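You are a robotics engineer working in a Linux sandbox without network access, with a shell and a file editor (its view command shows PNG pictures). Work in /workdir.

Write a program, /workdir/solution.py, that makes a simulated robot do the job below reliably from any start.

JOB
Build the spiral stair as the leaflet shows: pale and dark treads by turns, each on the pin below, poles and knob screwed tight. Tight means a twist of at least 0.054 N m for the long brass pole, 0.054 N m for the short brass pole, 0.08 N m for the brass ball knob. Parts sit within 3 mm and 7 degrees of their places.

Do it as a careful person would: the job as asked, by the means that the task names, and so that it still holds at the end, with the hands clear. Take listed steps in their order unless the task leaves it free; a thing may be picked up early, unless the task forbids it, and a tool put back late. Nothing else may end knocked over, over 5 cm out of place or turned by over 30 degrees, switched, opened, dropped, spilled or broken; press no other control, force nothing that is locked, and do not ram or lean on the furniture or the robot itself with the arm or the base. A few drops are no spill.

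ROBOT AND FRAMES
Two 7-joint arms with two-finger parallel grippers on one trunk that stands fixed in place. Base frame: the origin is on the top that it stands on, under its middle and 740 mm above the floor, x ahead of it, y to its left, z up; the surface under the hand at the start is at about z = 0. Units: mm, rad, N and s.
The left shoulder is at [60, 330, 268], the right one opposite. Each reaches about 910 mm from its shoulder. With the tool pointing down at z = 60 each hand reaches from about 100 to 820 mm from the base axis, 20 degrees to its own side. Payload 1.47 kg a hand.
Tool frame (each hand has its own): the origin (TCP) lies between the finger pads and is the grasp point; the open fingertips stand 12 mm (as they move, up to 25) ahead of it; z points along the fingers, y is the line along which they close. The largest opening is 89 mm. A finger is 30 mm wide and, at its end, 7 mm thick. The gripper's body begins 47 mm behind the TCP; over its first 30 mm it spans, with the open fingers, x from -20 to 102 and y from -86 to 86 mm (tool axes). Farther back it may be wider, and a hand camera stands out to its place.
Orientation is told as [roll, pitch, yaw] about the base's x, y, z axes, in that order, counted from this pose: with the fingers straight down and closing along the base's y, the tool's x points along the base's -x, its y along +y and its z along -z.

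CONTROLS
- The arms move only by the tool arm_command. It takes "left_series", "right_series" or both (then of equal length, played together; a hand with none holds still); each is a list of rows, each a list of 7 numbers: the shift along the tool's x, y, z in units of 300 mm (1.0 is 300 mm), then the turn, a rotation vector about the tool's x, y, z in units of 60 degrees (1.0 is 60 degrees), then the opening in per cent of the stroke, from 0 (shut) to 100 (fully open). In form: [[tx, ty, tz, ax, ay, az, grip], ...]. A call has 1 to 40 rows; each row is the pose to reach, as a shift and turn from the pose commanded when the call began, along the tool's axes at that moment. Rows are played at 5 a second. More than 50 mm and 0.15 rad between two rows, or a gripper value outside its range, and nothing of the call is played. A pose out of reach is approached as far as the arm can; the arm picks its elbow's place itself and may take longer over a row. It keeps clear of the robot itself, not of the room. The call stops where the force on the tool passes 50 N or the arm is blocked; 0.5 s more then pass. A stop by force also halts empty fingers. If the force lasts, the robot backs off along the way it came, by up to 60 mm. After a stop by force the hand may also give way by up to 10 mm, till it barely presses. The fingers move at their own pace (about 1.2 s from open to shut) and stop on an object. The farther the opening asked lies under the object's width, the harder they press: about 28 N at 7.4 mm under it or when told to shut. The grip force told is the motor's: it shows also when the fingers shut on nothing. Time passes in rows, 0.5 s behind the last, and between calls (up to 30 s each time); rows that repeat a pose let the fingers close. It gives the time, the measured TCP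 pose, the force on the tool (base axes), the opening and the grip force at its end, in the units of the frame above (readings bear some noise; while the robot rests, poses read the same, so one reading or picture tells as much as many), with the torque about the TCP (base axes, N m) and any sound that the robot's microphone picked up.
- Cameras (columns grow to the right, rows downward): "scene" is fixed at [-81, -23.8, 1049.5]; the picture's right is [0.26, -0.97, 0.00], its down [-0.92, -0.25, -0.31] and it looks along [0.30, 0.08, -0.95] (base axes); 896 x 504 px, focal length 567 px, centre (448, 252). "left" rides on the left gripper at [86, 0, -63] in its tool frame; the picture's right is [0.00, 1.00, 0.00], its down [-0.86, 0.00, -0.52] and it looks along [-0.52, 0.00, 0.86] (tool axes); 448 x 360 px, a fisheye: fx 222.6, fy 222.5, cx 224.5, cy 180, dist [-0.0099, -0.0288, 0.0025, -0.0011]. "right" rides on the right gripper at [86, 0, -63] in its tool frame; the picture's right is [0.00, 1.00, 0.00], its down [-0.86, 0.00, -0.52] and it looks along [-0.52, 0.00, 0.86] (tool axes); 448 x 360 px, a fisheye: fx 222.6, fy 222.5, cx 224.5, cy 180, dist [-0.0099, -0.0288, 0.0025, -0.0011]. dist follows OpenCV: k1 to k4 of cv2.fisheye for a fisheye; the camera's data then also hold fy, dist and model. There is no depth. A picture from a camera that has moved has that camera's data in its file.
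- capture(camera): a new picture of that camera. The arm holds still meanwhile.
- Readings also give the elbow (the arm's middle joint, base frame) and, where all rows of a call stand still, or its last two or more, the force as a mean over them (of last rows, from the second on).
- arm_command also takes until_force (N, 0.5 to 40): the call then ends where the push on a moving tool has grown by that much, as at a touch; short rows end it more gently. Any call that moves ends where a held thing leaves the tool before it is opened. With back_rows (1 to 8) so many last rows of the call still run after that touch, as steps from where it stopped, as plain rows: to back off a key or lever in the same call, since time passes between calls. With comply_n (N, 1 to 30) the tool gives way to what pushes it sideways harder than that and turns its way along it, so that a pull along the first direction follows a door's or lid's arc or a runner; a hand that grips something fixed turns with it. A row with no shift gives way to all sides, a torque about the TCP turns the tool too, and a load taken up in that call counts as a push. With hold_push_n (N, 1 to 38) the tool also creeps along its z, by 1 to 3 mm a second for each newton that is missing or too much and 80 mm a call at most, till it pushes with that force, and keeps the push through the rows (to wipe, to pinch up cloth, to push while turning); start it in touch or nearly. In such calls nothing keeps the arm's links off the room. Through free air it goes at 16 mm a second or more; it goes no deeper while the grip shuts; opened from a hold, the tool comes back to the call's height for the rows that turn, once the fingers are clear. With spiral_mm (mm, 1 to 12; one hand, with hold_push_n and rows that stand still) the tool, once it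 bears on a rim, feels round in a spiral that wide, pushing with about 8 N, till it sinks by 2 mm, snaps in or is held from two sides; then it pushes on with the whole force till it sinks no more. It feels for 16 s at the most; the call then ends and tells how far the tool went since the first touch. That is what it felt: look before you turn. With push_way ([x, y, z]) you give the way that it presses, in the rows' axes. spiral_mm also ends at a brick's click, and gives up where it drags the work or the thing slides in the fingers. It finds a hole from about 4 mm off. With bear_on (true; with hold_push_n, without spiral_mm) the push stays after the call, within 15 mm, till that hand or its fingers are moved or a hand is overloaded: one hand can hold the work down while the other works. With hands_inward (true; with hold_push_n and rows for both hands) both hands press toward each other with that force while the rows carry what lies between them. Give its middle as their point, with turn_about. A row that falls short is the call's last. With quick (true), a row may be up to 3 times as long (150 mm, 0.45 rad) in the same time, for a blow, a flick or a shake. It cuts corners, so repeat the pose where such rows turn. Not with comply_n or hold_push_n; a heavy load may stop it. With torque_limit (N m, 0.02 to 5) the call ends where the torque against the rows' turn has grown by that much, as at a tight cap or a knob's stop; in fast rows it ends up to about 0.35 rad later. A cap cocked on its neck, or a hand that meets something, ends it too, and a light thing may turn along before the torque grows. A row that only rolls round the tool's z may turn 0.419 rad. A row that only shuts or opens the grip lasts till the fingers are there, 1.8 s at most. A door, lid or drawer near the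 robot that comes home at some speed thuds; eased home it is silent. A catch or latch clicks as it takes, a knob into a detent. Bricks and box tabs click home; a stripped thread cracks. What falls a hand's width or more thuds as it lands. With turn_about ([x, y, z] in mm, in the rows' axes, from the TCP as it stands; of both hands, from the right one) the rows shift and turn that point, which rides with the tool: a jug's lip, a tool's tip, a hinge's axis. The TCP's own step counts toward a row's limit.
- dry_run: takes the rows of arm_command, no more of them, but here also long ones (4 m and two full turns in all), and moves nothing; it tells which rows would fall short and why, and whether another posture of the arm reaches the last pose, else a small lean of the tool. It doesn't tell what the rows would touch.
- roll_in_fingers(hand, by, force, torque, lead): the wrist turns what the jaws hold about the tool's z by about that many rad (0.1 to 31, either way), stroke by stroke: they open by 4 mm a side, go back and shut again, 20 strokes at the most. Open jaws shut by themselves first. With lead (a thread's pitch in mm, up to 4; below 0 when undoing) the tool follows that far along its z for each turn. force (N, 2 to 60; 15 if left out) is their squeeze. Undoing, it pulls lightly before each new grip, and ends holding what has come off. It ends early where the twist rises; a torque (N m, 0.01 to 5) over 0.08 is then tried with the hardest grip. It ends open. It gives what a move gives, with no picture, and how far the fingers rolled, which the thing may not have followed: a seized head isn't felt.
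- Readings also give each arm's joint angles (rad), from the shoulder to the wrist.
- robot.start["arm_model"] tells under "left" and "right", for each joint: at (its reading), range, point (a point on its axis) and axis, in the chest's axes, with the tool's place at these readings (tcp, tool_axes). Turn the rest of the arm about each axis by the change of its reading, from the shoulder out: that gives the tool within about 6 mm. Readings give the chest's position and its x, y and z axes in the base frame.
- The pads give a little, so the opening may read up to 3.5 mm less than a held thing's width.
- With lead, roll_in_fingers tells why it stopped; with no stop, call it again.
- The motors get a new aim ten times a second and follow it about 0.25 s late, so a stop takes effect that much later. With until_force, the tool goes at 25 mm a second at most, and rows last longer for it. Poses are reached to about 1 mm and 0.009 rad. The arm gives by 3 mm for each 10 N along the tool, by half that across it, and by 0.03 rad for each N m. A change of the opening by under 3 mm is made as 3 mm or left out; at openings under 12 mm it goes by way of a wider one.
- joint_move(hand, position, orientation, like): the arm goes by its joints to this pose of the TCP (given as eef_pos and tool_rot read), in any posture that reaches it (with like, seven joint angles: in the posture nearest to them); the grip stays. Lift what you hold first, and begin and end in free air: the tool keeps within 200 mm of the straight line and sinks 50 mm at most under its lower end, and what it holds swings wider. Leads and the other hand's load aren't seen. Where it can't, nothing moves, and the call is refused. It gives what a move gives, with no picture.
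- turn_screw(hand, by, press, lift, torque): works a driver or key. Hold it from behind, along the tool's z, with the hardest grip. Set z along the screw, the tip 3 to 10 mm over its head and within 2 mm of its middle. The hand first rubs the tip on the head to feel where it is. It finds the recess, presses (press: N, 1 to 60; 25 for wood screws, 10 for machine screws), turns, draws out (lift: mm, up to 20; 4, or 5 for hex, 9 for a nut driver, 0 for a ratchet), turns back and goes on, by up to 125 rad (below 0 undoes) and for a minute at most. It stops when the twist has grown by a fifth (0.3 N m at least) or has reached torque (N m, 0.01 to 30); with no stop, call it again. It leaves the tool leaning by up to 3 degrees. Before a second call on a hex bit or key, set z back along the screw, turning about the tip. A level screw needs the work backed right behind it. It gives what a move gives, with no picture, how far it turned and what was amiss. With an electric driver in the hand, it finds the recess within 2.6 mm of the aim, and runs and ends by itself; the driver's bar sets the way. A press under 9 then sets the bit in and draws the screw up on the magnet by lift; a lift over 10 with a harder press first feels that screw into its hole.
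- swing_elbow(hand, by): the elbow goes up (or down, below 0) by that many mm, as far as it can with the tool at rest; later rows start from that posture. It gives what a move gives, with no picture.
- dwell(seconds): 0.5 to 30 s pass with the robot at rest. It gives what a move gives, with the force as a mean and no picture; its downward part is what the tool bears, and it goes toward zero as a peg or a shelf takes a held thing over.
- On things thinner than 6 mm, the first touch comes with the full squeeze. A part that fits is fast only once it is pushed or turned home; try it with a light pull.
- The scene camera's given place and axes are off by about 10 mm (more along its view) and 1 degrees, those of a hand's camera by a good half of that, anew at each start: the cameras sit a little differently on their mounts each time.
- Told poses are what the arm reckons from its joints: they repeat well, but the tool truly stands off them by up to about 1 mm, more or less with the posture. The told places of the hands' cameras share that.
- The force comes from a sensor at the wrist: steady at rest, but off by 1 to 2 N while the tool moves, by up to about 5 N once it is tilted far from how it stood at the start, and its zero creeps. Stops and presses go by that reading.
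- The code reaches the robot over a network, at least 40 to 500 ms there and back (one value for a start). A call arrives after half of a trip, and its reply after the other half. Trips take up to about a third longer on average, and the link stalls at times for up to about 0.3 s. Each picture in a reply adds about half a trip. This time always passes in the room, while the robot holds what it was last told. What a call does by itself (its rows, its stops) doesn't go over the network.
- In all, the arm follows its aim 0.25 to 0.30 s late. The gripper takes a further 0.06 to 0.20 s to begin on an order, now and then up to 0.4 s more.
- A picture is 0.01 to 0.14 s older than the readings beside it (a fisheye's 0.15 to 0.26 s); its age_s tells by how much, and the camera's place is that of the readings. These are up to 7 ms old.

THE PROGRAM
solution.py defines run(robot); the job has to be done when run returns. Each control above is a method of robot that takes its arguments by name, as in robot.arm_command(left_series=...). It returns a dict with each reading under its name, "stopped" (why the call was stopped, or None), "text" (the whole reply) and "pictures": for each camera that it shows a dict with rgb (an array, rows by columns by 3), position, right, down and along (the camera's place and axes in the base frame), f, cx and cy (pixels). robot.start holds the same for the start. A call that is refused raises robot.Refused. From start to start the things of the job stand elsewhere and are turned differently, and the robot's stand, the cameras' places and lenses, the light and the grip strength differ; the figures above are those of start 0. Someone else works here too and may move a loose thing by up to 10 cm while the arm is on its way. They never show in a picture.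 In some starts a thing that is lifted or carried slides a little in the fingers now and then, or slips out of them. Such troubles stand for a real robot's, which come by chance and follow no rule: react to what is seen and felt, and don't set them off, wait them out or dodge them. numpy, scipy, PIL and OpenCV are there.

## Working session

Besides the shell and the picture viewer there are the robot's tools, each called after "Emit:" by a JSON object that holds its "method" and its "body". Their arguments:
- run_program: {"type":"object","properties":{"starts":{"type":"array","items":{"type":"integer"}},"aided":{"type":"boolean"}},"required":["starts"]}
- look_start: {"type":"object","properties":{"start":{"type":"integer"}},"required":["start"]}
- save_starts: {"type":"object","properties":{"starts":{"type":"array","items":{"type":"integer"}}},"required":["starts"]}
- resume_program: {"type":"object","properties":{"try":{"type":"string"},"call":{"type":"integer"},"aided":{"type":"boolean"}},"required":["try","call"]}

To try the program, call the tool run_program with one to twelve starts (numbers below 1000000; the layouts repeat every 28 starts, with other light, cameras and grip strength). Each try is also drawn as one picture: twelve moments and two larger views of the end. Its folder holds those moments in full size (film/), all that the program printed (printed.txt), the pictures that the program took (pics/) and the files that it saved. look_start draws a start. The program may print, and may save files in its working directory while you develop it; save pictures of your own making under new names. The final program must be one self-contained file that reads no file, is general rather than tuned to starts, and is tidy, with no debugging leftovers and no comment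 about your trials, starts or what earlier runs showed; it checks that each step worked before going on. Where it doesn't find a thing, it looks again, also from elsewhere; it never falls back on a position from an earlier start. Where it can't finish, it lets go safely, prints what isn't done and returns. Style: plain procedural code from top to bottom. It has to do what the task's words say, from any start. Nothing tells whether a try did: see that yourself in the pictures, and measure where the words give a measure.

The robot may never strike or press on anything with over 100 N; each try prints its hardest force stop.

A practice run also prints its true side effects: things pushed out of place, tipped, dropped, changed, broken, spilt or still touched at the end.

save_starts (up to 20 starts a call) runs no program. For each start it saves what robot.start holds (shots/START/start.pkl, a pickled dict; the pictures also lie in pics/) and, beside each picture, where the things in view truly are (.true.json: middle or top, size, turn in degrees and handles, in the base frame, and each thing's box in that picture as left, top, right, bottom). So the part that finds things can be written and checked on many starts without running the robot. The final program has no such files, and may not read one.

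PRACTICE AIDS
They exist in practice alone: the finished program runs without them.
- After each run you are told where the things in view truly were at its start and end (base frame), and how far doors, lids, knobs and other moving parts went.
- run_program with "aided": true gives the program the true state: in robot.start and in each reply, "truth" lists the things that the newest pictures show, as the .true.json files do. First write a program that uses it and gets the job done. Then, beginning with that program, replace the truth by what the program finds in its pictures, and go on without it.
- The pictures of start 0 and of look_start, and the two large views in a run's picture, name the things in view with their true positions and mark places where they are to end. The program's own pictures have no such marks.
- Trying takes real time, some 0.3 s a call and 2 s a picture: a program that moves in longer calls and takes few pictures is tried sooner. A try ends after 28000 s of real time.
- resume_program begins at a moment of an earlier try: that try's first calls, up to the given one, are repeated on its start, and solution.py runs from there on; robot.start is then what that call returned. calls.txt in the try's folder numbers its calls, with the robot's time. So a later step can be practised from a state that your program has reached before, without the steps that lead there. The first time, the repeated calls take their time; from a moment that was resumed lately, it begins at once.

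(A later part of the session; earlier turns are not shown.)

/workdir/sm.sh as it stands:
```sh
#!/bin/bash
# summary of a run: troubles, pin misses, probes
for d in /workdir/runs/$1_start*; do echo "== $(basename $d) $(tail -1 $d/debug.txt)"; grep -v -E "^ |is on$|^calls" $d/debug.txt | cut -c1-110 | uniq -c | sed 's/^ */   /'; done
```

Emit:
{"method": "run_program", "body": {"starts": [44,47,48,49,50,51,52,53,54,42], "aided": true}}

```text
start 44: the program ran to its end; ended at 1837 s after 732 calls; force stops 0; side effects: none; picture: runs/031_start44/film.png
truly, at the start (base frame, mm): pale maple tread middle [187.0, -332.0, 40.0], turned -101.0 degrees; dark walnut tread middle [256.0, 78.0, 42.0], turned -15.0 degrees; pale maple tread middle [361.0, -222.0, 42.0], turned -15.0 degrees; dark walnut tread middle [466.0, 178.0, 42.0], turned -15.0 degrees; pale maple tread middle [466.0, 78.0, 42.0], turned -15.0 degrees; dark walnut tread middle [176.0, -196.0, 39.0], turned -9.0 degrees; pale maple tread middle [256.0, 178.0, 42.0], turned -15.0 degrees; dark walnut tread middle [361.0, -322.0, 42.0], turned -15.0 degrees; pale maple tread middle [466.0, -222.0, 42.0], turned -15.0 degrees; dark walnut tread middle [361.0, 178.0, 42.0], turned -15.0 degrees; pale maple tread middle [363.0, 57.0, 42.0], turned -96.0 degrees; railed landing middle [511.0, -415.0, 45.0], turned -20.0 degrees; long brass pole middle [438.0, 265.0, 74.0], turned 90.0 degrees; short brass pole middle [382.0, 265.0, 58.0], turned 90.0 degrees; brass ball knob middle [266.0, 300.0, 21.0], turned -87.0 degrees; stair leaflet middle [639.0, -80.0, 133.0], turned -90.0 degrees
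truly, at the end (base frame, mm): pale maple tread middle [324.0, -47.0, 240.0], turned 63.0 degrees; dark walnut tread middle [293.0, -79.0, 88.0], turned 150.0 degrees; pale maple tread middle [298.0, -63.0, 71.0], turned 120.0 degrees; dark walnut tread middle [357.0, -78.0, 189.0], turned -28.0 degrees; pale maple tread middle [353.0, -94.0, 172.0], turned -58.0 degrees; dark walnut tread middle [310.0, -107.0, 122.0], turned -148.0 degrees; pale maple tread middle [352.0, -62.0, 206.0], turned 2.0 degrees; dark walnut tread middle [340.0, -51.0, 223.0], turned 33.0 degrees; pale maple tread middle [326.0, -111.0, 139.0], turned -118.0 degrees; dark walnut tread middle [342.0, -106.0, 156.0], turned -88.0 degrees; pale maple tread middle [298.0, -95.0, 105.0], turned -179.0 degrees; railed landing middle [295.0, -52.0, 259.0], turned 93.0 degrees; short brass pole middle [325.0, -79.0, 206.0], turned 90.0 degrees; brass ball knob middle [325.0, -79.0, 261.0], turned -171.0 degrees; teal t-shirt middle [304.0, 445.0, 34.0], its own corners (two of the hem, then the upper outer ends) [[373.0, 445.0, 2.0], [316.0, 445.0, 1.0], [275.0, 539.0, 1.0], [363.0, 363.0, 5.0]], the middle of its top edge [213.0, 450.0, 2.0], 21% lying open; yellow duster middle [384.0, -595.0, 16.0], its own corners [[398.0, -623.0, 1.0], [309.0, -589.0, 1.0], [391.0, -646.0, 21.0], [520.0, -630.0, 1.0]], 28% lying open
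END calls 732 real 1714 left 0

start 47: the program ran to its end; ended at 1598 s after 626 calls; force stops 0; side effects: none; picture: runs/031_start47/film.png
truly, at the start (base frame, mm): pale maple tread middle [167.0, -243.0, 38.0], turned -18.0 degrees; dark walnut tread middle [256.0, 178.0, 42.0], turned -15.0 degrees; pale maple tread middle [361.0, -122.0, 42.0], turned -15.0 degrees; dark walnut tread middle [466.0, 278.0, 42.0], turned -15.0 degrees; pale maple tread middle [466.0, 178.0, 42.0], turned -15.0 degrees; dark walnut tread middle [174.0, -63.0, 38.0], turned 108.0 degrees; pale maple tread middle [256.0, 278.0, 42.0], turned -15.0 degrees; dark walnut tread middle [361.0, -222.0, 42.0], turned -15.0 degrees; pale maple tread middle [463.0, -107.0, 42.0], turned -122.0 degrees; dark walnut tread middle [361.0, 278.0, 42.0], turned -15.0 degrees; pale maple tread middle [361.0, 178.0, 42.0], turned -15.0 degrees; railed landing middle [476.0, -268.0, 45.0], turned 94.0 degrees; long brass pole middle [438.0, 365.0, 74.0], turned 90.0 degrees; short brass pole middle [382.0, 365.0, 58.0], turned 90.0 degrees; brass ball knob middle [337.0, 407.0, 21.0], turned -171.0 degrees; stair leaflet middle [640.0, 86.0, 133.0], turned -89.0 degrees
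truly, at the end (base frame, mm): pale maple tread middle [324.0, 53.0, 240.0], turned 63.0 degrees; dark walnut tread middle [309.0, -7.0, 122.0], turned -148.0 degrees; pale maple tread middle [297.0, 37.0, 71.0], turned 120.0 degrees; dark walnut tread middle [340.0, 49.0, 223.0], turned 32.0 degrees; pale maple tread middle [352.0, 6.0, 172.0], turned -58.0 degrees; dark walnut tread middle [292.0, 21.0, 88.0], turned 151.0 degrees; pale maple tread middle [352.0, 38.0, 206.0], turned 2.0 degrees; dark walnut tread middle [356.0, 22.0, 189.0], turned -28.0 degrees; pale maple tread middle [297.0, 5.0, 105.0], turned -179.0 degrees; dark walnut tread middle [341.0, -6.0, 156.0], turned -88.0 degrees; pale maple tread middle [325.0, -11.0, 139.0], turned -118.0 degrees; railed landing middle [294.0, 48.0, 259.0], turned 93.0 degrees; short brass pole middle [324.0, 21.0, 206.0], turned 83.0 degrees; brass ball knob middle [324.0, 21.0, 261.0], turned 169.0 degrees; teal t-shirt middle [304.0, 545.0, 34.0], its own corners (two of the hem, then the upper outer ends) [[373.0, 545.0, 2.0], [316.0, 545.0, 1.0], [275.0, 639.0, 1.0], [363.0, 463.0, 5.0]], the middle of its top edge [213.0, 550.0, 2.0], 21% lying open; yellow duster middle [384.0, -495.0, 16.0], its own corners [[398.0, -523.0, 1.0], [309.0, -489.0, 1.0], [391.0, -546.0, 21.0], [520.0, -530.0, 1.0]], 28% lying open
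END calls 626 real 1504 left 0

start 48: the program ran to its end; ended at 1556 s after 640 calls; force stops 0; side effects: none; picture: runs/031_start48/film.png
truly, at the start (base frame, mm): pale maple tread middle [174.0, -218.0, 38.0], turned -68.0 degrees; dark walnut tread middle [256.0, 178.0, 42.0], turned -15.0 degrees; pale maple tread middle [361.0, -122.0, 42.0], turned -15.0 degrees; dark walnut tread middle [461.0, 281.0, 42.0], turned 82.0 degrees; pale maple tread middle [498.0, 148.0, 42.0], turned -97.0 degrees; dark walnut tread middle [182.0, -32.0, 38.0], turned 80.0 degrees; pale maple tread middle [256.0, 278.0, 42.0], turned -15.0 degrees; dark walnut tread middle [361.0, -222.0, 42.0], turned -15.0 degrees; pale maple tread middle [466.0, -122.0, 42.0], turned -15.0 degrees; dark walnut tread middle [361.0, 278.0, 42.0], turned -15.0 degrees; pale maple tread middle [361.0, 178.0, 42.0], turned -15.0 degrees; railed landing middle [470.0, -288.0, 45.0], turned 170.0 degrees; long brass pole middle [438.0, 365.0, 74.0], turned 90.0 degrees; short brass pole middle [382.0, 365.0, 58.0], turned 90.0 degrees; brass ball knob middle [322.0, 376.0, 21.0], turned -48.0 degrees; teal t-shirt middle [304.0, 545.0, 34.0], its own corners (two of the hem, then the upper outer ends) [[373.0, 545.0, 2.0], [316.0, 545.0, 1.0], [275.0, 639.0, 1.0], [363.0, 463.0, 5.0]], the middle of its top edge [213.0, 550.0, 2.0], 21% lying open
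truly, at the end (base frame, mm): pale maple tread middle [324.0, 53.0, 240.0], turned 62.0 degrees; dark walnut tread middle [309.0, -7.0, 122.0], turned -148.0 degrees; pale maple tread middle [297.0, 37.0, 71.0], turned 120.0 degrees; dark walnut tread middle [341.0, -6.0, 156.0], turned -88.0 degrees; pale maple tread middle [353.0, 6.0, 172.0], turned -58.0 degrees; dark walnut tread middle [293.0, 21.0, 88.0], turned 150.0 degrees; pale maple tread middle [352.0, 37.0, 206.0], turned 2.0 degrees; dark walnut tread middle [357.0, 22.0, 189.0], turned -28.0 degrees; pale maple tread middle [297.0, 5.0, 105.0], turned -179.0 degrees; dark walnut tread middle [340.0, 49.0, 223.0], turned 32.0 degrees; pale maple tread middle [325.0, -11.0, 139.0], turned -118.0 degrees; railed landing middle [295.0, 49.0, 259.0], turned 92.0 degrees; short brass pole middle [325.0, 21.0, 206.0], turned 82.0 degrees; brass ball knob middle [325.0, 21.0, 261.0], turned -179.0 degrees; teal t-shirt middle [303.0, 545.0, 34.0], its own corners (two of the hem, then the upper outer ends) [[373.0, 545.0, 2.0], [316.0, 545.0, 1.0], [275.0, 638.0, 1.0], [363.0, 463.0, 5.0]], the middle of its top edge [212.0, 550.0, 2.0], 21% lying open; yellow duster middle [384.0, -495.0, 16.0], its own corners [[398.0, -523.0, 1.0], [309.0, -489.0, 1.0], [391.0, -546.0, 21.0], [520.0, -530.0, 1.0]], 28% lying open
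END calls 640 real 1465 left 0

start 49: the program ran to its end; ended at 1644 s after 732 calls; force stops 0; side effects: none; picture: runs/031_start49/film.png
truly, at the start (base frame, mm): pale maple tread middle [244.0, -341.0, 42.0], turned 80.0 degrees; dark walnut tread middle [179.0, 22.0, 39.0], turned -7.0 degrees; pale maple tread middle [361.0, -222.0, 42.0], turned -15.0 degrees; dark walnut tread middle [466.0, 178.0, 42.0], turned -15.0 degrees; pale maple tread middle [466.0, 78.0, 42.0], turned -15.0 degrees; dark walnut tread middle [179.0, -204.0, 39.0], turned 112.0 degrees; pale maple tread middle [256.0, 178.0, 42.0], turned -15.0 degrees; dark walnut tread middle [361.0, -322.0, 42.0], turned -15.0 degrees; pale maple tread middle [474.0, -108.0, 42.0], turned -10.0 degrees; dark walnut tread middle [361.0, 178.0, 42.0], turned -15.0 degrees; pale maple tread middle [361.0, 78.0, 42.0], turned -15.0 degrees; railed landing middle [509.0, -391.0, 45.0], turned -114.0 degrees; long brass pole middle [438.0, 265.0, 74.0], turned 90.0 degrees; short brass pole middle [382.0, 265.0, 58.0], turned 90.0 degrees; brass ball knob middle [258.0, 264.0, 21.0], turned 66.0 degrees; slate plinth middle [325.0, -80.0, 29.0], turned -90.0 degrees
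truly, at the end (base frame, mm): pale maple tread middle [323.0, -47.0, 240.0], turned 63.0 degrees; dark walnut tread middle [309.0, -107.0, 122.0], turned -148.0 degrees; pale maple tread middle [297.0, -96.0, 105.0], turned -179.0 degrees; dark walnut tread middle [356.0, -79.0, 189.0], turned -28.0 degrees; pale maple tread middle [353.0, -95.0, 172.0], turned -58.0 degrees; dark walnut tread middle [292.0, -80.0, 88.0], turned 151.0 degrees; pale maple tread middle [352.0, -63.0, 206.0], turned 2.0 degrees; dark walnut tread middle [339.0, -51.0, 223.0], turned 33.0 degrees; pale maple tread middle [297.0, -64.0, 71.0], turned 120.0 degrees; dark walnut tread middle [341.0, -107.0, 156.0], turned -88.0 degrees; pale maple tread middle [325.0, -111.0, 139.0], turned -118.0 degrees; railed landing middle [294.0, -52.0, 259.0], turned 93.0 degrees; short brass pole middle [324.0, -80.0, 206.0], turned 81.0 degrees; brass ball knob middle [324.0, -80.0, 261.0], turned -173.0 degrees; teal t-shirt middle [303.0, 445.0, 34.0], its own corners (two of the hem, then the upper outer ends) [[372.0, 445.0, 2.0], [316.0, 445.0, 1.0], [275.0, 539.0, 1.0], [362.0, 363.0, 5.0]], the middle of its top edge [212.0, 450.0, 2.0], 21% lying open; yellow duster middle [384.0, -595.0, 16.0], its own corners [[398.0, -622.0, 1.0], [309.0, -589.0, 1.0], [392.0, -646.0, 21.0], [520.0, -630.0, 1.0]], 28% lying open
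END calls 732 real 1473 left 0

start 50: the program ran to its end; ended at 1618 s after 706 calls; force stops 0; side effects: none; picture: runs/031_start50/film.png
truly, at the start (base frame, mm): pale maple tread middle [256.0, -322.0, 42.0], turned -15.0 degrees; dark walnut tread middle [256.0, 78.0, 42.0], turned -15.0 degrees; pale maple tread middle [361.0, -222.0, 42.0], turned -15.0 degrees; dark walnut tread middle [472.0, 192.0, 42.0], turned 84.0 degrees; pale maple tread middle [466.0, 78.0, 42.0], turned -15.0 degrees; dark walnut tread middle [179.0, -222.0, 39.0], turned -78.0 degrees; pale maple tread middle [256.0, 178.0, 42.0], turned -15.0 degrees; dark walnut tread middle [406.0, -324.0, 42.0], turned -102.0 degrees; pale maple tread middle [469.0, -146.0, 42.0], turned -41.0 degrees; dark walnut tread middle [389.0, 174.0, 42.0], turned -103.0 degrees; pale maple tread middle [361.0, 78.0, 42.0], turned -15.0 degrees; railed landing middle [281.0, -423.0, 45.0], turned -169.0 degrees; long brass pole middle [438.0, 265.0, 74.0], turned 90.0 degrees; short brass pole middle [382.0, 265.0, 58.0], turned 90.0 degrees; brass ball knob middle [273.0, 246.0, 21.0], turned 147.0 degrees; slate plinth middle [325.0, -80.0, 29.0], turned -90.0 degrees
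truly, at the end (base frame, mm): pale maple tread middle [323.0, -47.0, 240.0], turned 63.0 degrees; dark walnut tread middle [292.0, -80.0, 88.0], turned 151.0 degrees; dark walnut tread middle [341.0, -107.0, 156.0], turned -87.0 degrees; pale maple tread middle [325.0, -111.0, 139.0], turned -117.0 degrees; dark walnut tread middle [339.0, -51.0, 223.0], turned 33.0 degrees; pale maple tread middle [352.0, -95.0, 172.0], turned -57.0 degrees; dark walnut tread middle [309.0, -107.0, 122.0], turned -148.0 degrees; pale maple tread middle [352.0, -63.0, 206.0], turned 3.0 degrees; dark walnut tread middle [356.0, -79.0, 189.0], turned -28.0 degrees; pale maple tread middle [297.0, -96.0, 105.0], turned -179.0 degrees; railed landing middle [294.0, -52.0, 259.0], turned 93.0 degrees; short brass pole middle [324.0, -80.0, 206.0], turned 88.0 degrees; brass ball knob middle [324.0, -80.0, 261.0], turned -168.0 degrees; teal t-shirt middle [303.0, 445.0, 34.0], its own corners (two of the hem, then the upper outer ends) [[372.0, 445.0, 2.0], [316.0, 445.0, 1.0], [275.0, 539.0, 1.0], [362.0, 363.0, 5.0]], the middle of its top edge [212.0, 450.0, 2.0], 21% lying open; yellow duster middle [384.0, -595.0, 16.0], its own corners [[398.0, -622.0, 1.0], [309.0, -589.0, 1.0], [392.0, -646.0, 21.0], [520.0, -630.0, 1.0]], 28% lying open
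END calls 706 real 1546 left 0

start 51: the program ran to its end; ended at 1554 s after 645 calls; force stops 0; side effects: none; picture: runs/031_start51/film.png
truly, at the start (base frame, mm): pale maple tread middle [234.0, -343.0, 42.0], turned 30.0 degrees; dark walnut tread middle [262.0, 61.0, 42.0], turned 179.0 degrees; pale maple tread middle [362.0, -233.0, 42.0], turned -172.0 degrees; dark walnut tread middle [505.0, 207.0, 42.0], turned 163.0 degrees; pale maple tread middle [466.0, 78.0, 42.0], turned -15.0 degrees; dark walnut tread middle [163.0, -226.0, 36.0], turned 42.0 degrees; pale maple tread middle [256.0, 178.0, 42.0], turned -15.0 degrees; dark walnut tread middle [361.0, -322.0, 42.0], turned -15.0 degrees; pale maple tread middle [493.0, -198.0, 42.0], turned 87.0 degrees; dark walnut tread middle [361.0, 178.0, 42.0], turned -15.0 degrees; pale maple tread middle [361.0, 78.0, 42.0], turned -15.0 degrees; railed landing middle [511.0, -405.0, 45.0], turned -162.0 degrees; long brass pole middle [438.0, 265.0, 74.0], turned 90.0 degrees; short brass pole middle [382.0, 265.0, 58.0], turned 90.0 degrees; brass ball knob middle [301.0, 315.0, 21.0], turned -11.0 degrees; slate plinth middle [325.0, -80.0, 29.0], turned -90.0 degrees
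truly, at the end (base frame, mm): pale maple tread middle [352.0, -62.0, 206.0], turned 2.0 degrees; dark walnut tread middle [293.0, -79.0, 88.0], turned 151.0 degrees; pale maple tread middle [297.0, -63.0, 71.0], turned 120.0 degrees; dark walnut tread middle [309.0, -107.0, 122.0], turned -148.0 degrees; pale maple tread middle [324.0, -47.0, 240.0], turned 63.0 degrees; dark walnut tread middle [357.0, -78.0, 189.0], turned -28.0 degrees; pale maple tread middle [326.0, -111.0, 139.0], turned -117.0 degrees; dark walnut tread middle [340.0, -51.0, 223.0], turned 33.0 degrees; pale maple tread middle [353.0, -94.0, 172.0], turned -58.0 degrees; dark walnut tread middle [342.0, -106.0, 156.0], turned -88.0 degrees; pale maple tread middle [297.0, -95.0, 105.0], turned -178.0 degrees; railed landing middle [294.0, -52.0, 259.0], turned 93.0 degrees; short brass pole middle [325.0, -79.0, 206.0], turned 91.0 degrees; brass ball knob middle [325.0, -79.0, 261.0], turned -173.0 degrees; teal t-shirt middle [303.0, 445.0, 34.0], its own corners (two of the hem, then the upper outer ends) [[372.0, 445.0, 2.0], [316.0, 445.0, 1.0], [275.0, 539.0, 1.0], [362.0, 363.0, 5.0]], the middle of its top edge [212.0, 450.0, 2.0], 21% lying open; yellow duster middle [384.0, -595.0, 16.0], its own corners [[398.0, -622.0, 1.0], [309.0, -589.0, 1.0], [392.0, -646.0, 21.0], [520.0, -630.0, 1.0]], 28% lying open
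END calls 645 real 1465 left 0

start 52: the program ran to its end; ended at 1433 s after 561 calls; force stops 0; side effects: none; picture: runs/031_start52/film.png
truly, at the start (base frame, mm): pale maple tread middle [223.0, -296.0, 42.0], turned 7.0 degrees; dark walnut tread middle [250.0, 112.0, 42.0], turned 82.0 degrees; pale maple tread middle [361.0, -172.0, 42.0], turned -15.0 degrees; dark walnut tread middle [475.0, 188.0, 42.0], turned -160.0 degrees; pale maple tread middle [462.0, 49.0, 42.0], turned -116.0 degrees; dark walnut tread middle [169.0, -208.0, 32.0], turned 91.0 degrees; pale maple tread middle [256.0, 228.0, 42.0], turned -15.0 degrees; dark walnut tread middle [367.0, -293.0, 42.0], turned 110.0 degrees; pale maple tread middle [484.0, -208.0, 42.0], turned 165.0 degrees; dark walnut tread middle [361.0, 228.0, 42.0], turned -15.0 degrees; pale maple tread middle [367.0, 143.0, 42.0], turned 173.0 degrees; railed landing middle [473.0, -347.0, 45.0], turned -71.0 degrees; long brass pole middle [438.0, 315.0, 74.0], turned 90.0 degrees; short brass pole middle [382.0, 315.0, 58.0], turned 90.0 degrees; brass ball knob middle [284.0, 360.0, 21.0], turned 179.0 degrees; slate plinth middle [325.0, -30.0, 29.0], turned -90.0 degrees
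truly, at the end (base frame, mm): pale maple tread middle [325.0, 3.0, 240.0], turned 63.0 degrees; dark walnut tread middle [342.0, -57.0, 156.0], turned -88.0 degrees; pale maple tread middle [298.0, -13.0, 71.0], turned 120.0 degrees; dark walnut tread middle [309.0, -57.0, 122.0], turned -148.0 degrees; pale maple tread middle [298.0, -46.0, 105.0], turned -179.0 degrees; dark walnut tread middle [341.0, -1.0, 223.0], turned 32.0 degrees; pale maple tread middle [353.0, -45.0, 172.0], turned -58.0 degrees; dark walnut tread middle [293.0, -30.0, 88.0], turned 150.0 degrees; pale maple tread middle [353.0, -13.0, 206.0], turned 2.0 degrees; dark walnut tread middle [357.0, -29.0, 189.0], turned -28.0 degrees; pale maple tread middle [326.0, -61.0, 139.0], turned -118.0 degrees; railed landing middle [295.0, -2.0, 259.0], turned 93.0 degrees; short brass pole middle [325.0, -30.0, 206.0], turned 86.0 degrees; brass ball knob middle [325.0, -30.0, 261.0], turned 163.0 degrees; teal t-shirt middle [303.0, 495.0, 34.0], its own corners (two of the hem, then the upper outer ends) [[372.0, 495.0, 2.0], [316.0, 495.0, 1.0], [275.0, 589.0, 1.0], [362.0, 413.0, 5.0]], the middle of its top edge [212.0, 500.0, 2.0], 21% lying open; yellow duster middle [384.0, -545.0, 16.0], its own corners [[398.0, -572.0, 1.0], [309.0, -539.0, 1.0], [392.0, -596.0, 21.0], [520.0, -580.0, 1.0]], 28% lying open
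END calls 561 real 1359 left 0

start 53: the program ran to its end; ended at 1454 s after 641 calls; force stops 0; side effects: none; picture: runs/031_start53/film.png
truly, at the start (base frame, mm): pale maple tread middle [256.0, -322.0, 42.0], turned -15.0 degrees; dark walnut tread middle [165.0, 25.0, 34.0], turned 76.0 degrees; pale maple tread middle [361.0, -222.0, 42.0], turned -15.0 degrees; dark walnut tread middle [472.0, 153.0, 42.0], turned 7.0 degrees; pale maple tread middle [480.0, -4.0, 42.0], turned -50.0 degrees; dark walnut tread middle [181.0, -157.0, 39.0], turned -1.0 degrees; pale maple tread middle [256.0, 178.0, 42.0], turned -15.0 degrees; dark walnut tread middle [361.0, -322.0, 42.0], turned -15.0 degrees; pale maple tread middle [469.0, -194.0, 42.0], turned 50.0 degrees; dark walnut tread middle [361.0, 178.0, 42.0], turned -15.0 degrees; pale maple tread middle [361.0, 78.0, 42.0], turned -15.0 degrees; railed landing middle [412.0, -429.0, 45.0], turned -148.0 degrees; long brass pole middle [438.0, 265.0, 74.0], turned 90.0 degrees; short brass pole middle [382.0, 265.0, 58.0], turned 90.0 degrees; brass ball knob middle [290.0, 265.0, 26.0], turned 90.0 degrees; stair leaflet middle [644.0, -73.0, 133.0], turned -89.0 degrees
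truly, at the end (base frame, mm): pale maple tread middle [325.0, -47.0, 240.0], turned 61.0 degrees; dark walnut tread middle [308.0, -106.0, 122.0], turned -149.0 degrees; pale maple tread middle [297.0, -95.0, 105.0], turned -180.0 degrees; dark walnut tread middle [292.0, -79.0, 88.0], turned 150.0 degrees; pale maple tread middle [324.0, -111.0, 139.0], turned -119.0 degrees; dark walnut tread middle [340.0, -107.0, 156.0], turned -89.0 degrees; pale maple tread middle [353.0, -63.0, 206.0], turned 1.0 degrees; dark walnut tread middle [341.0, -51.0, 223.0], turned 31.0 degrees; pale maple tread middle [352.0, -95.0, 172.0], turned -59.0 degrees; dark walnut tread middle [357.0, -79.0, 189.0], turned -29.0 degrees; pale maple tread middle [297.0, -63.0, 71.0], turned 120.0 degrees; railed landing middle [295.0, -51.0, 259.0], turned 91.0 degrees; short brass pole middle [324.0, -79.0, 206.0], turned 85.0 degrees; brass ball knob middle [324.0, -79.0, 261.0], turned 86.0 degrees; teal t-shirt middle [304.0, 445.0, 34.0], its own corners (two of the hem, then the upper outer ends) [[373.0, 445.0, 2.0], [316.0, 445.0, 1.0], [275.0, 539.0, 1.0], [363.0, 363.0, 5.0]], the middle of its top edge [213.0, 450.0, 2.0], 21% lying open; yellow duster middle [384.0, -595.0, 16.0], its own corners [[398.0, -623.0, 1.0], [309.0, -589.0, 1.0], [391.0, -646.0, 21.0], [520.0, -630.0, 1.0]], 28% lying open
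END calls 641 real 1399 left 0

start 54: the program ran to its end; ended at 1585 s after 628 calls; force stops 0; side effects: none; picture: runs/031_start54/film.png
truly, at the start (base frame, mm): pale maple tread middle [191.0, -286.0, 41.0], turned -110.0 degrees; dark walnut tread middle [256.0, 128.0, 42.0], turned -15.0 degrees; pale maple tread middle [361.0, -172.0, 42.0], turned -15.0 degrees; dark walnut tread middle [507.0, 254.0, 42.0], turned -111.0 degrees; pale maple tread middle [482.0, 85.0, 42.0], turned 16.0 degrees; dark walnut tread middle [157.0, -109.0, 32.0], turned -1.0 degrees; pale maple tread middle [256.0, 228.0, 42.0], turned -15.0 degrees; dark walnut tread middle [355.0, -279.0, 42.0], turned -55.0 degrees; pale maple tread middle [475.0, -136.0, 42.0], turned 163.0 degrees; dark walnut tread middle [355.0, 219.0, 42.0], turned -87.0 degrees; pale maple tread middle [361.0, 128.0, 42.0], turned -15.0 degrees; railed landing middle [354.0, -382.0, 45.0], turned -179.0 degrees; long brass pole middle [438.0, 315.0, 74.0], turned 90.0 degrees; short brass pole middle [382.0, 315.0, 58.0], turned 90.0 degrees; brass ball knob middle [320.0, 340.0, 21.0], turned -169.0 degrees; stair leaflet middle [639.0, -30.0, 133.0], turned -90.0 degrees
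truly, at the end (base frame, mm): pale maple tread middle [326.0, 6.0, 240.0], turned 61.0 degrees; dark walnut tread middle [294.0, -26.0, 88.0], turned 150.0 degrees; pale maple tread middle [298.0, -10.0, 71.0], turned 119.0 degrees; dark walnut tread middle [342.0, -54.0, 156.0], turned -89.0 degrees; pale maple tread middle [326.0, -59.0, 139.0], turned -119.0 degrees; dark walnut tread middle [342.0, 1.0, 223.0], turned 31.0 degrees; pale maple tread middle [353.0, -43.0, 172.0], turned -59.0 degrees; dark walnut tread middle [310.0, -54.0, 122.0], turned -149.0 degrees; pale maple tread middle [353.0, -11.0, 206.0], turned 1.0 degrees; dark walnut tread middle [358.0, -26.0, 189.0], turned -29.0 degrees; pale maple tread middle [298.0, -42.0, 105.0], turned -180.0 degrees; railed landing middle [296.0, 1.0, 259.0], turned 91.0 degrees; short brass pole middle [325.0, -27.0, 206.0], turned 86.0 degrees; brass ball knob middle [325.0, -27.0, 261.0], turned -171.0 degrees; teal t-shirt middle [303.0, 495.0, 34.0], its own corners (two of the hem, then the upper outer ends) [[372.0, 495.0, 2.0], [316.0, 495.0, 1.0], [275.0, 589.0, 1.0], [362.0, 413.0, 5.0]], the middle of its top edge [212.0, 500.0, 2.0], 21% lying open; yellow duster middle [384.0, -545.0, 16.0], its own corners [[398.0, -572.0, 1.0], [309.0, -539.0, 1.0], [392.0, -596.0, 21.0], [520.0, -580.0, 1.0]], 28% lying open
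END calls 628 real 1462 left 0

start 42: the program ran to its end; ended at 2070 s after 775 calls; force stops 0; side effects: none; picture: runs/031_start42/film.png
truly, at the start (base frame, mm): pale maple tread middle [256.0, -322.0, 42.0], turned -15.0 degrees; dark walnut tread middle [256.0, 78.0, 42.0], turned -15.0 degrees; pale maple tread middle [361.0, -222.0, 42.0], turned -15.0 degrees; dark walnut tread middle [466.0, 178.0, 42.0], turned -15.0 degrees; pale maple tread middle [467.0, 52.0, 42.0], turned -154.0 degrees; dark walnut tread middle [256.0, -222.0, 42.0], turned -15.0 degrees; pale maple tread middle [256.0, 178.0, 42.0], turned -15.0 degrees; dark walnut tread middle [361.0, -322.0, 42.0], turned -15.0 degrees; pale maple tread middle [488.0, -119.0, 42.0], turned -107.0 degrees; dark walnut tread middle [367.0, 162.0, 42.0], turned 0.0 degrees; pale maple tread middle [361.0, 78.0, 42.0], turned -15.0 degrees; railed landing middle [478.0, -335.0, 45.0], turned -2.0 degrees; long brass pole middle [438.0, 265.0, 74.0], turned 90.0 degrees; short brass pole middle [382.0, 265.0, 58.0], turned 90.0 degrees; brass ball knob middle [337.0, 309.0, 21.0], turned 118.0 degrees; slate plinth middle [325.0, -80.0, 29.0], turned -90.0 degrees
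truly, at the end (base frame, mm): pale maple tread middle [324.0, -45.0, 240.0], turned 62.0 degrees; dark walnut tread middle [293.0, -78.0, 88.0], turned 150.0 degrees; pale maple tread middle [353.0, -62.0, 206.0], turned 1.0 degrees; dark walnut tread middle [341.0, -105.0, 156.0], turned -88.0 degrees; pale maple tread middle [325.0, -109.0, 139.0], turned -118.0 degrees; dark walnut tread middle [357.0, -77.0, 189.0], turned -29.0 degrees; pale maple tread middle [353.0, -93.0, 172.0], turned -58.0 degrees; dark walnut tread middle [340.0, -49.0, 223.0], turned 31.0 degrees; dark walnut tread middle [309.0, -105.0, 122.0], turned -148.0 degrees; pale maple tread middle [297.0, -94.0, 105.0], turned -179.0 degrees; railed landing middle [295.0, -50.0, 259.0], turned 92.0 degrees; short brass pole middle [324.0, -78.0, 206.0], turned 90.0 degrees; brass ball knob middle [324.0, -78.0, 261.0], turned -169.0 degrees; teal t-shirt middle [304.0, 445.0, 34.0], its own corners (two of the hem, then the upper outer ends) [[373.0, 445.0, 2.0], [316.0, 445.0, 1.0], [275.0, 539.0, 1.0], [363.0, 363.0, 5.0]], the middle of its top edge [213.0, 450.0, 2.0], 21% lying open; yellow duster middle [384.0, -595.0, 16.0], its own corners [[398.0, -623.0, 1.0], [309.0, -589.0, 1.0], [391.0, -646.0, 21.0], [520.0, -630.0, 1.0]], 28% lying open
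truly, parts that move: brown mailer right inner wall turns from 90 (shut) to 0 (open) degrees: -0 at the start, -0 to -0 on the way, -0 at the end
END calls 775 real 1835 left 0
```

```bash
cd /workdir; ./sm.sh 031; for d in runs/031_start*; do echo "$(basename $d | cut -c10-): $(grep -E 'turn_to_pin|is on' $d/debug.txt | sed -E 's/.*turn_to_pin ([-0-9.]+) q(....).*/\1/; s/.*is on/|/' | awk '{printf ($1=="|"?"%s":"%.1f "),$1}')"; done; grep -h turn_to_pin runs/031_start*/debug.txt | sed -E 's/.* q(....).*/\1/' | sort -n | awk '{a[NR]=$1} END{print a[1],a[3],a[6],a[12],a[int(NR/2)]}'
```

```text
== 031_start42 calls 775 real 1835 robot 2069.9
   1 tread 3: something is in the fingers' way
   3 knob: it is no longer where it was
== 031_start44 calls 732 real 1714 robot 1837.1
   1 tread 10: it is no longer where it was
== 031_start47 calls 626 real 1504 robot 1598.2
== 031_start48 calls 640 real 1465 robot 1555.4
   1 tread 11: the tread slipped out of the fingers
== 031_start49 calls 732 real 1473 robot 1644.0
   1 tread 1: it is no longer where it was
   1 tread 4: the tread slipped out of the fingers
   1 tread 7: the tread slipped out of the fingers
== 031_start50 calls 706 real 1546 robot 1618.2
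   1 tread 4: the tread slipped out of the fingers
   1 tread 5: the tread slipped out of the fingers
== 031_start51 calls 645 real 1465 robot 1554.0
== 031_start52 calls 561 real 1359 robot 1433.2
== 031_start53 calls 641 real 1399 robot 1454.4
   1 tread 2: it is no longer where it was
== 031_start54 calls 628 real 1462 robot 1585.1
42: |-1.4 0.4 |1.7 -0.7 |1.4 0.2 |0.9 0.0 |1.1 -0.2 |0.3 -0.2 |-0.3 0.1 ||0.2 -0.0 |-0.8 -0.2 |-0.6 0.1 |-0.1 0.2 |0.8 0.1 ||
44: |1.3 -0.0 |1.1 -0.1 |2.0 0.3 |3.8 0.2 |1.1 0.3 |0.0 -0.2 |0.7 0.0 ||0.8 -0.0 |0.5 0.0 |0.5 0.1 |0.3 -0.1 |-0.6 -0.1 ||
47: |0.4 -0.2 |1.0 -0.1 |1.7 0.3 |1.1 -0.0 |1.1 0.0 |1.1 -0.3 |0.2 0.7 ||-0.3 -0.2 |-0.4 0.2 |0.3 0.4 |0.2 0.5 |-0.3 0.3 ||
48: |1.6 0.3 |-0.4 -0.3 |3.0 0.1 |1.6 0.7 |1.4 -0.1 |1.1 0.1 |1.0 0.1 ||0.3 0.0 |0.2 0.2 |-0.2 0.3 |-0.1 -0.1 |-0.6 -0.2 ||
49: |-0.3 -1.2 |0.8 0.1 |2.2 0.0 |1.2 0.3 |1.1 0.1 |-0.1 -0.2 |0.1 -0.0 ||-0.1 0.0 |-0.7 0.0 |-0.6 -0.1 |0.4 0.1 |-0.2 -0.3 ||
50: |0.9 0.1 |0.9 -0.1 |2.2 -0.0 |1.3 0.3 |0.5 -0.2 |0.3 0.3 |0.3 -0.4 ||0.7 0.0 |0.2 -0.1 |-0.5 -0.3 |-1.2 0.3 |0.6 0.2 ||
51: |-0.1 -1.0 |0.7 -0.5 |1.2 -0.8 |1.4 0.1 |0.9 0.4 |1.1 0.2 |1.0 0.2 ||0.5 -0.1 |-0.1 -0.0 |0.2 0.3 |-0.7 0.2 |-0.4 0.2 ||
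52: |-1.1 0.1 |1.1 -0.3 |2.0 -0.5 |1.2 0.3 |0.1 0.6 |0.4 0.0 |1.5 0.8 ||1.0 0.0 |-0.8 0.3 |-0.8 0.1 |0.8 0.5 |0.2 0.1 ||
53: |-1.6 -0.1 |0.9 -0.4 |1.5 0.3 |1.6 0.3 |0.7 -0.2 |-0.2 0.1 |1.1 -0.6 ||0.3 0.3 |-0.7 -0.3 |0.1 0.1 |-0.7 0.5 |0.5 -0.4 ||
54: |-0.6 0.2 |0.9 -0.1 |1.7 0.3 |-0.1 -0.4 |0.8 0.2 |-0.1 -0.3 |1.1 0.5 ||0.1 0.4 |-1.2 0.3 |0.5 -0.0 |0.1 0.4 |0.5 -0.0 ||
0.62 0.66 0.67 0.69 0.81
```

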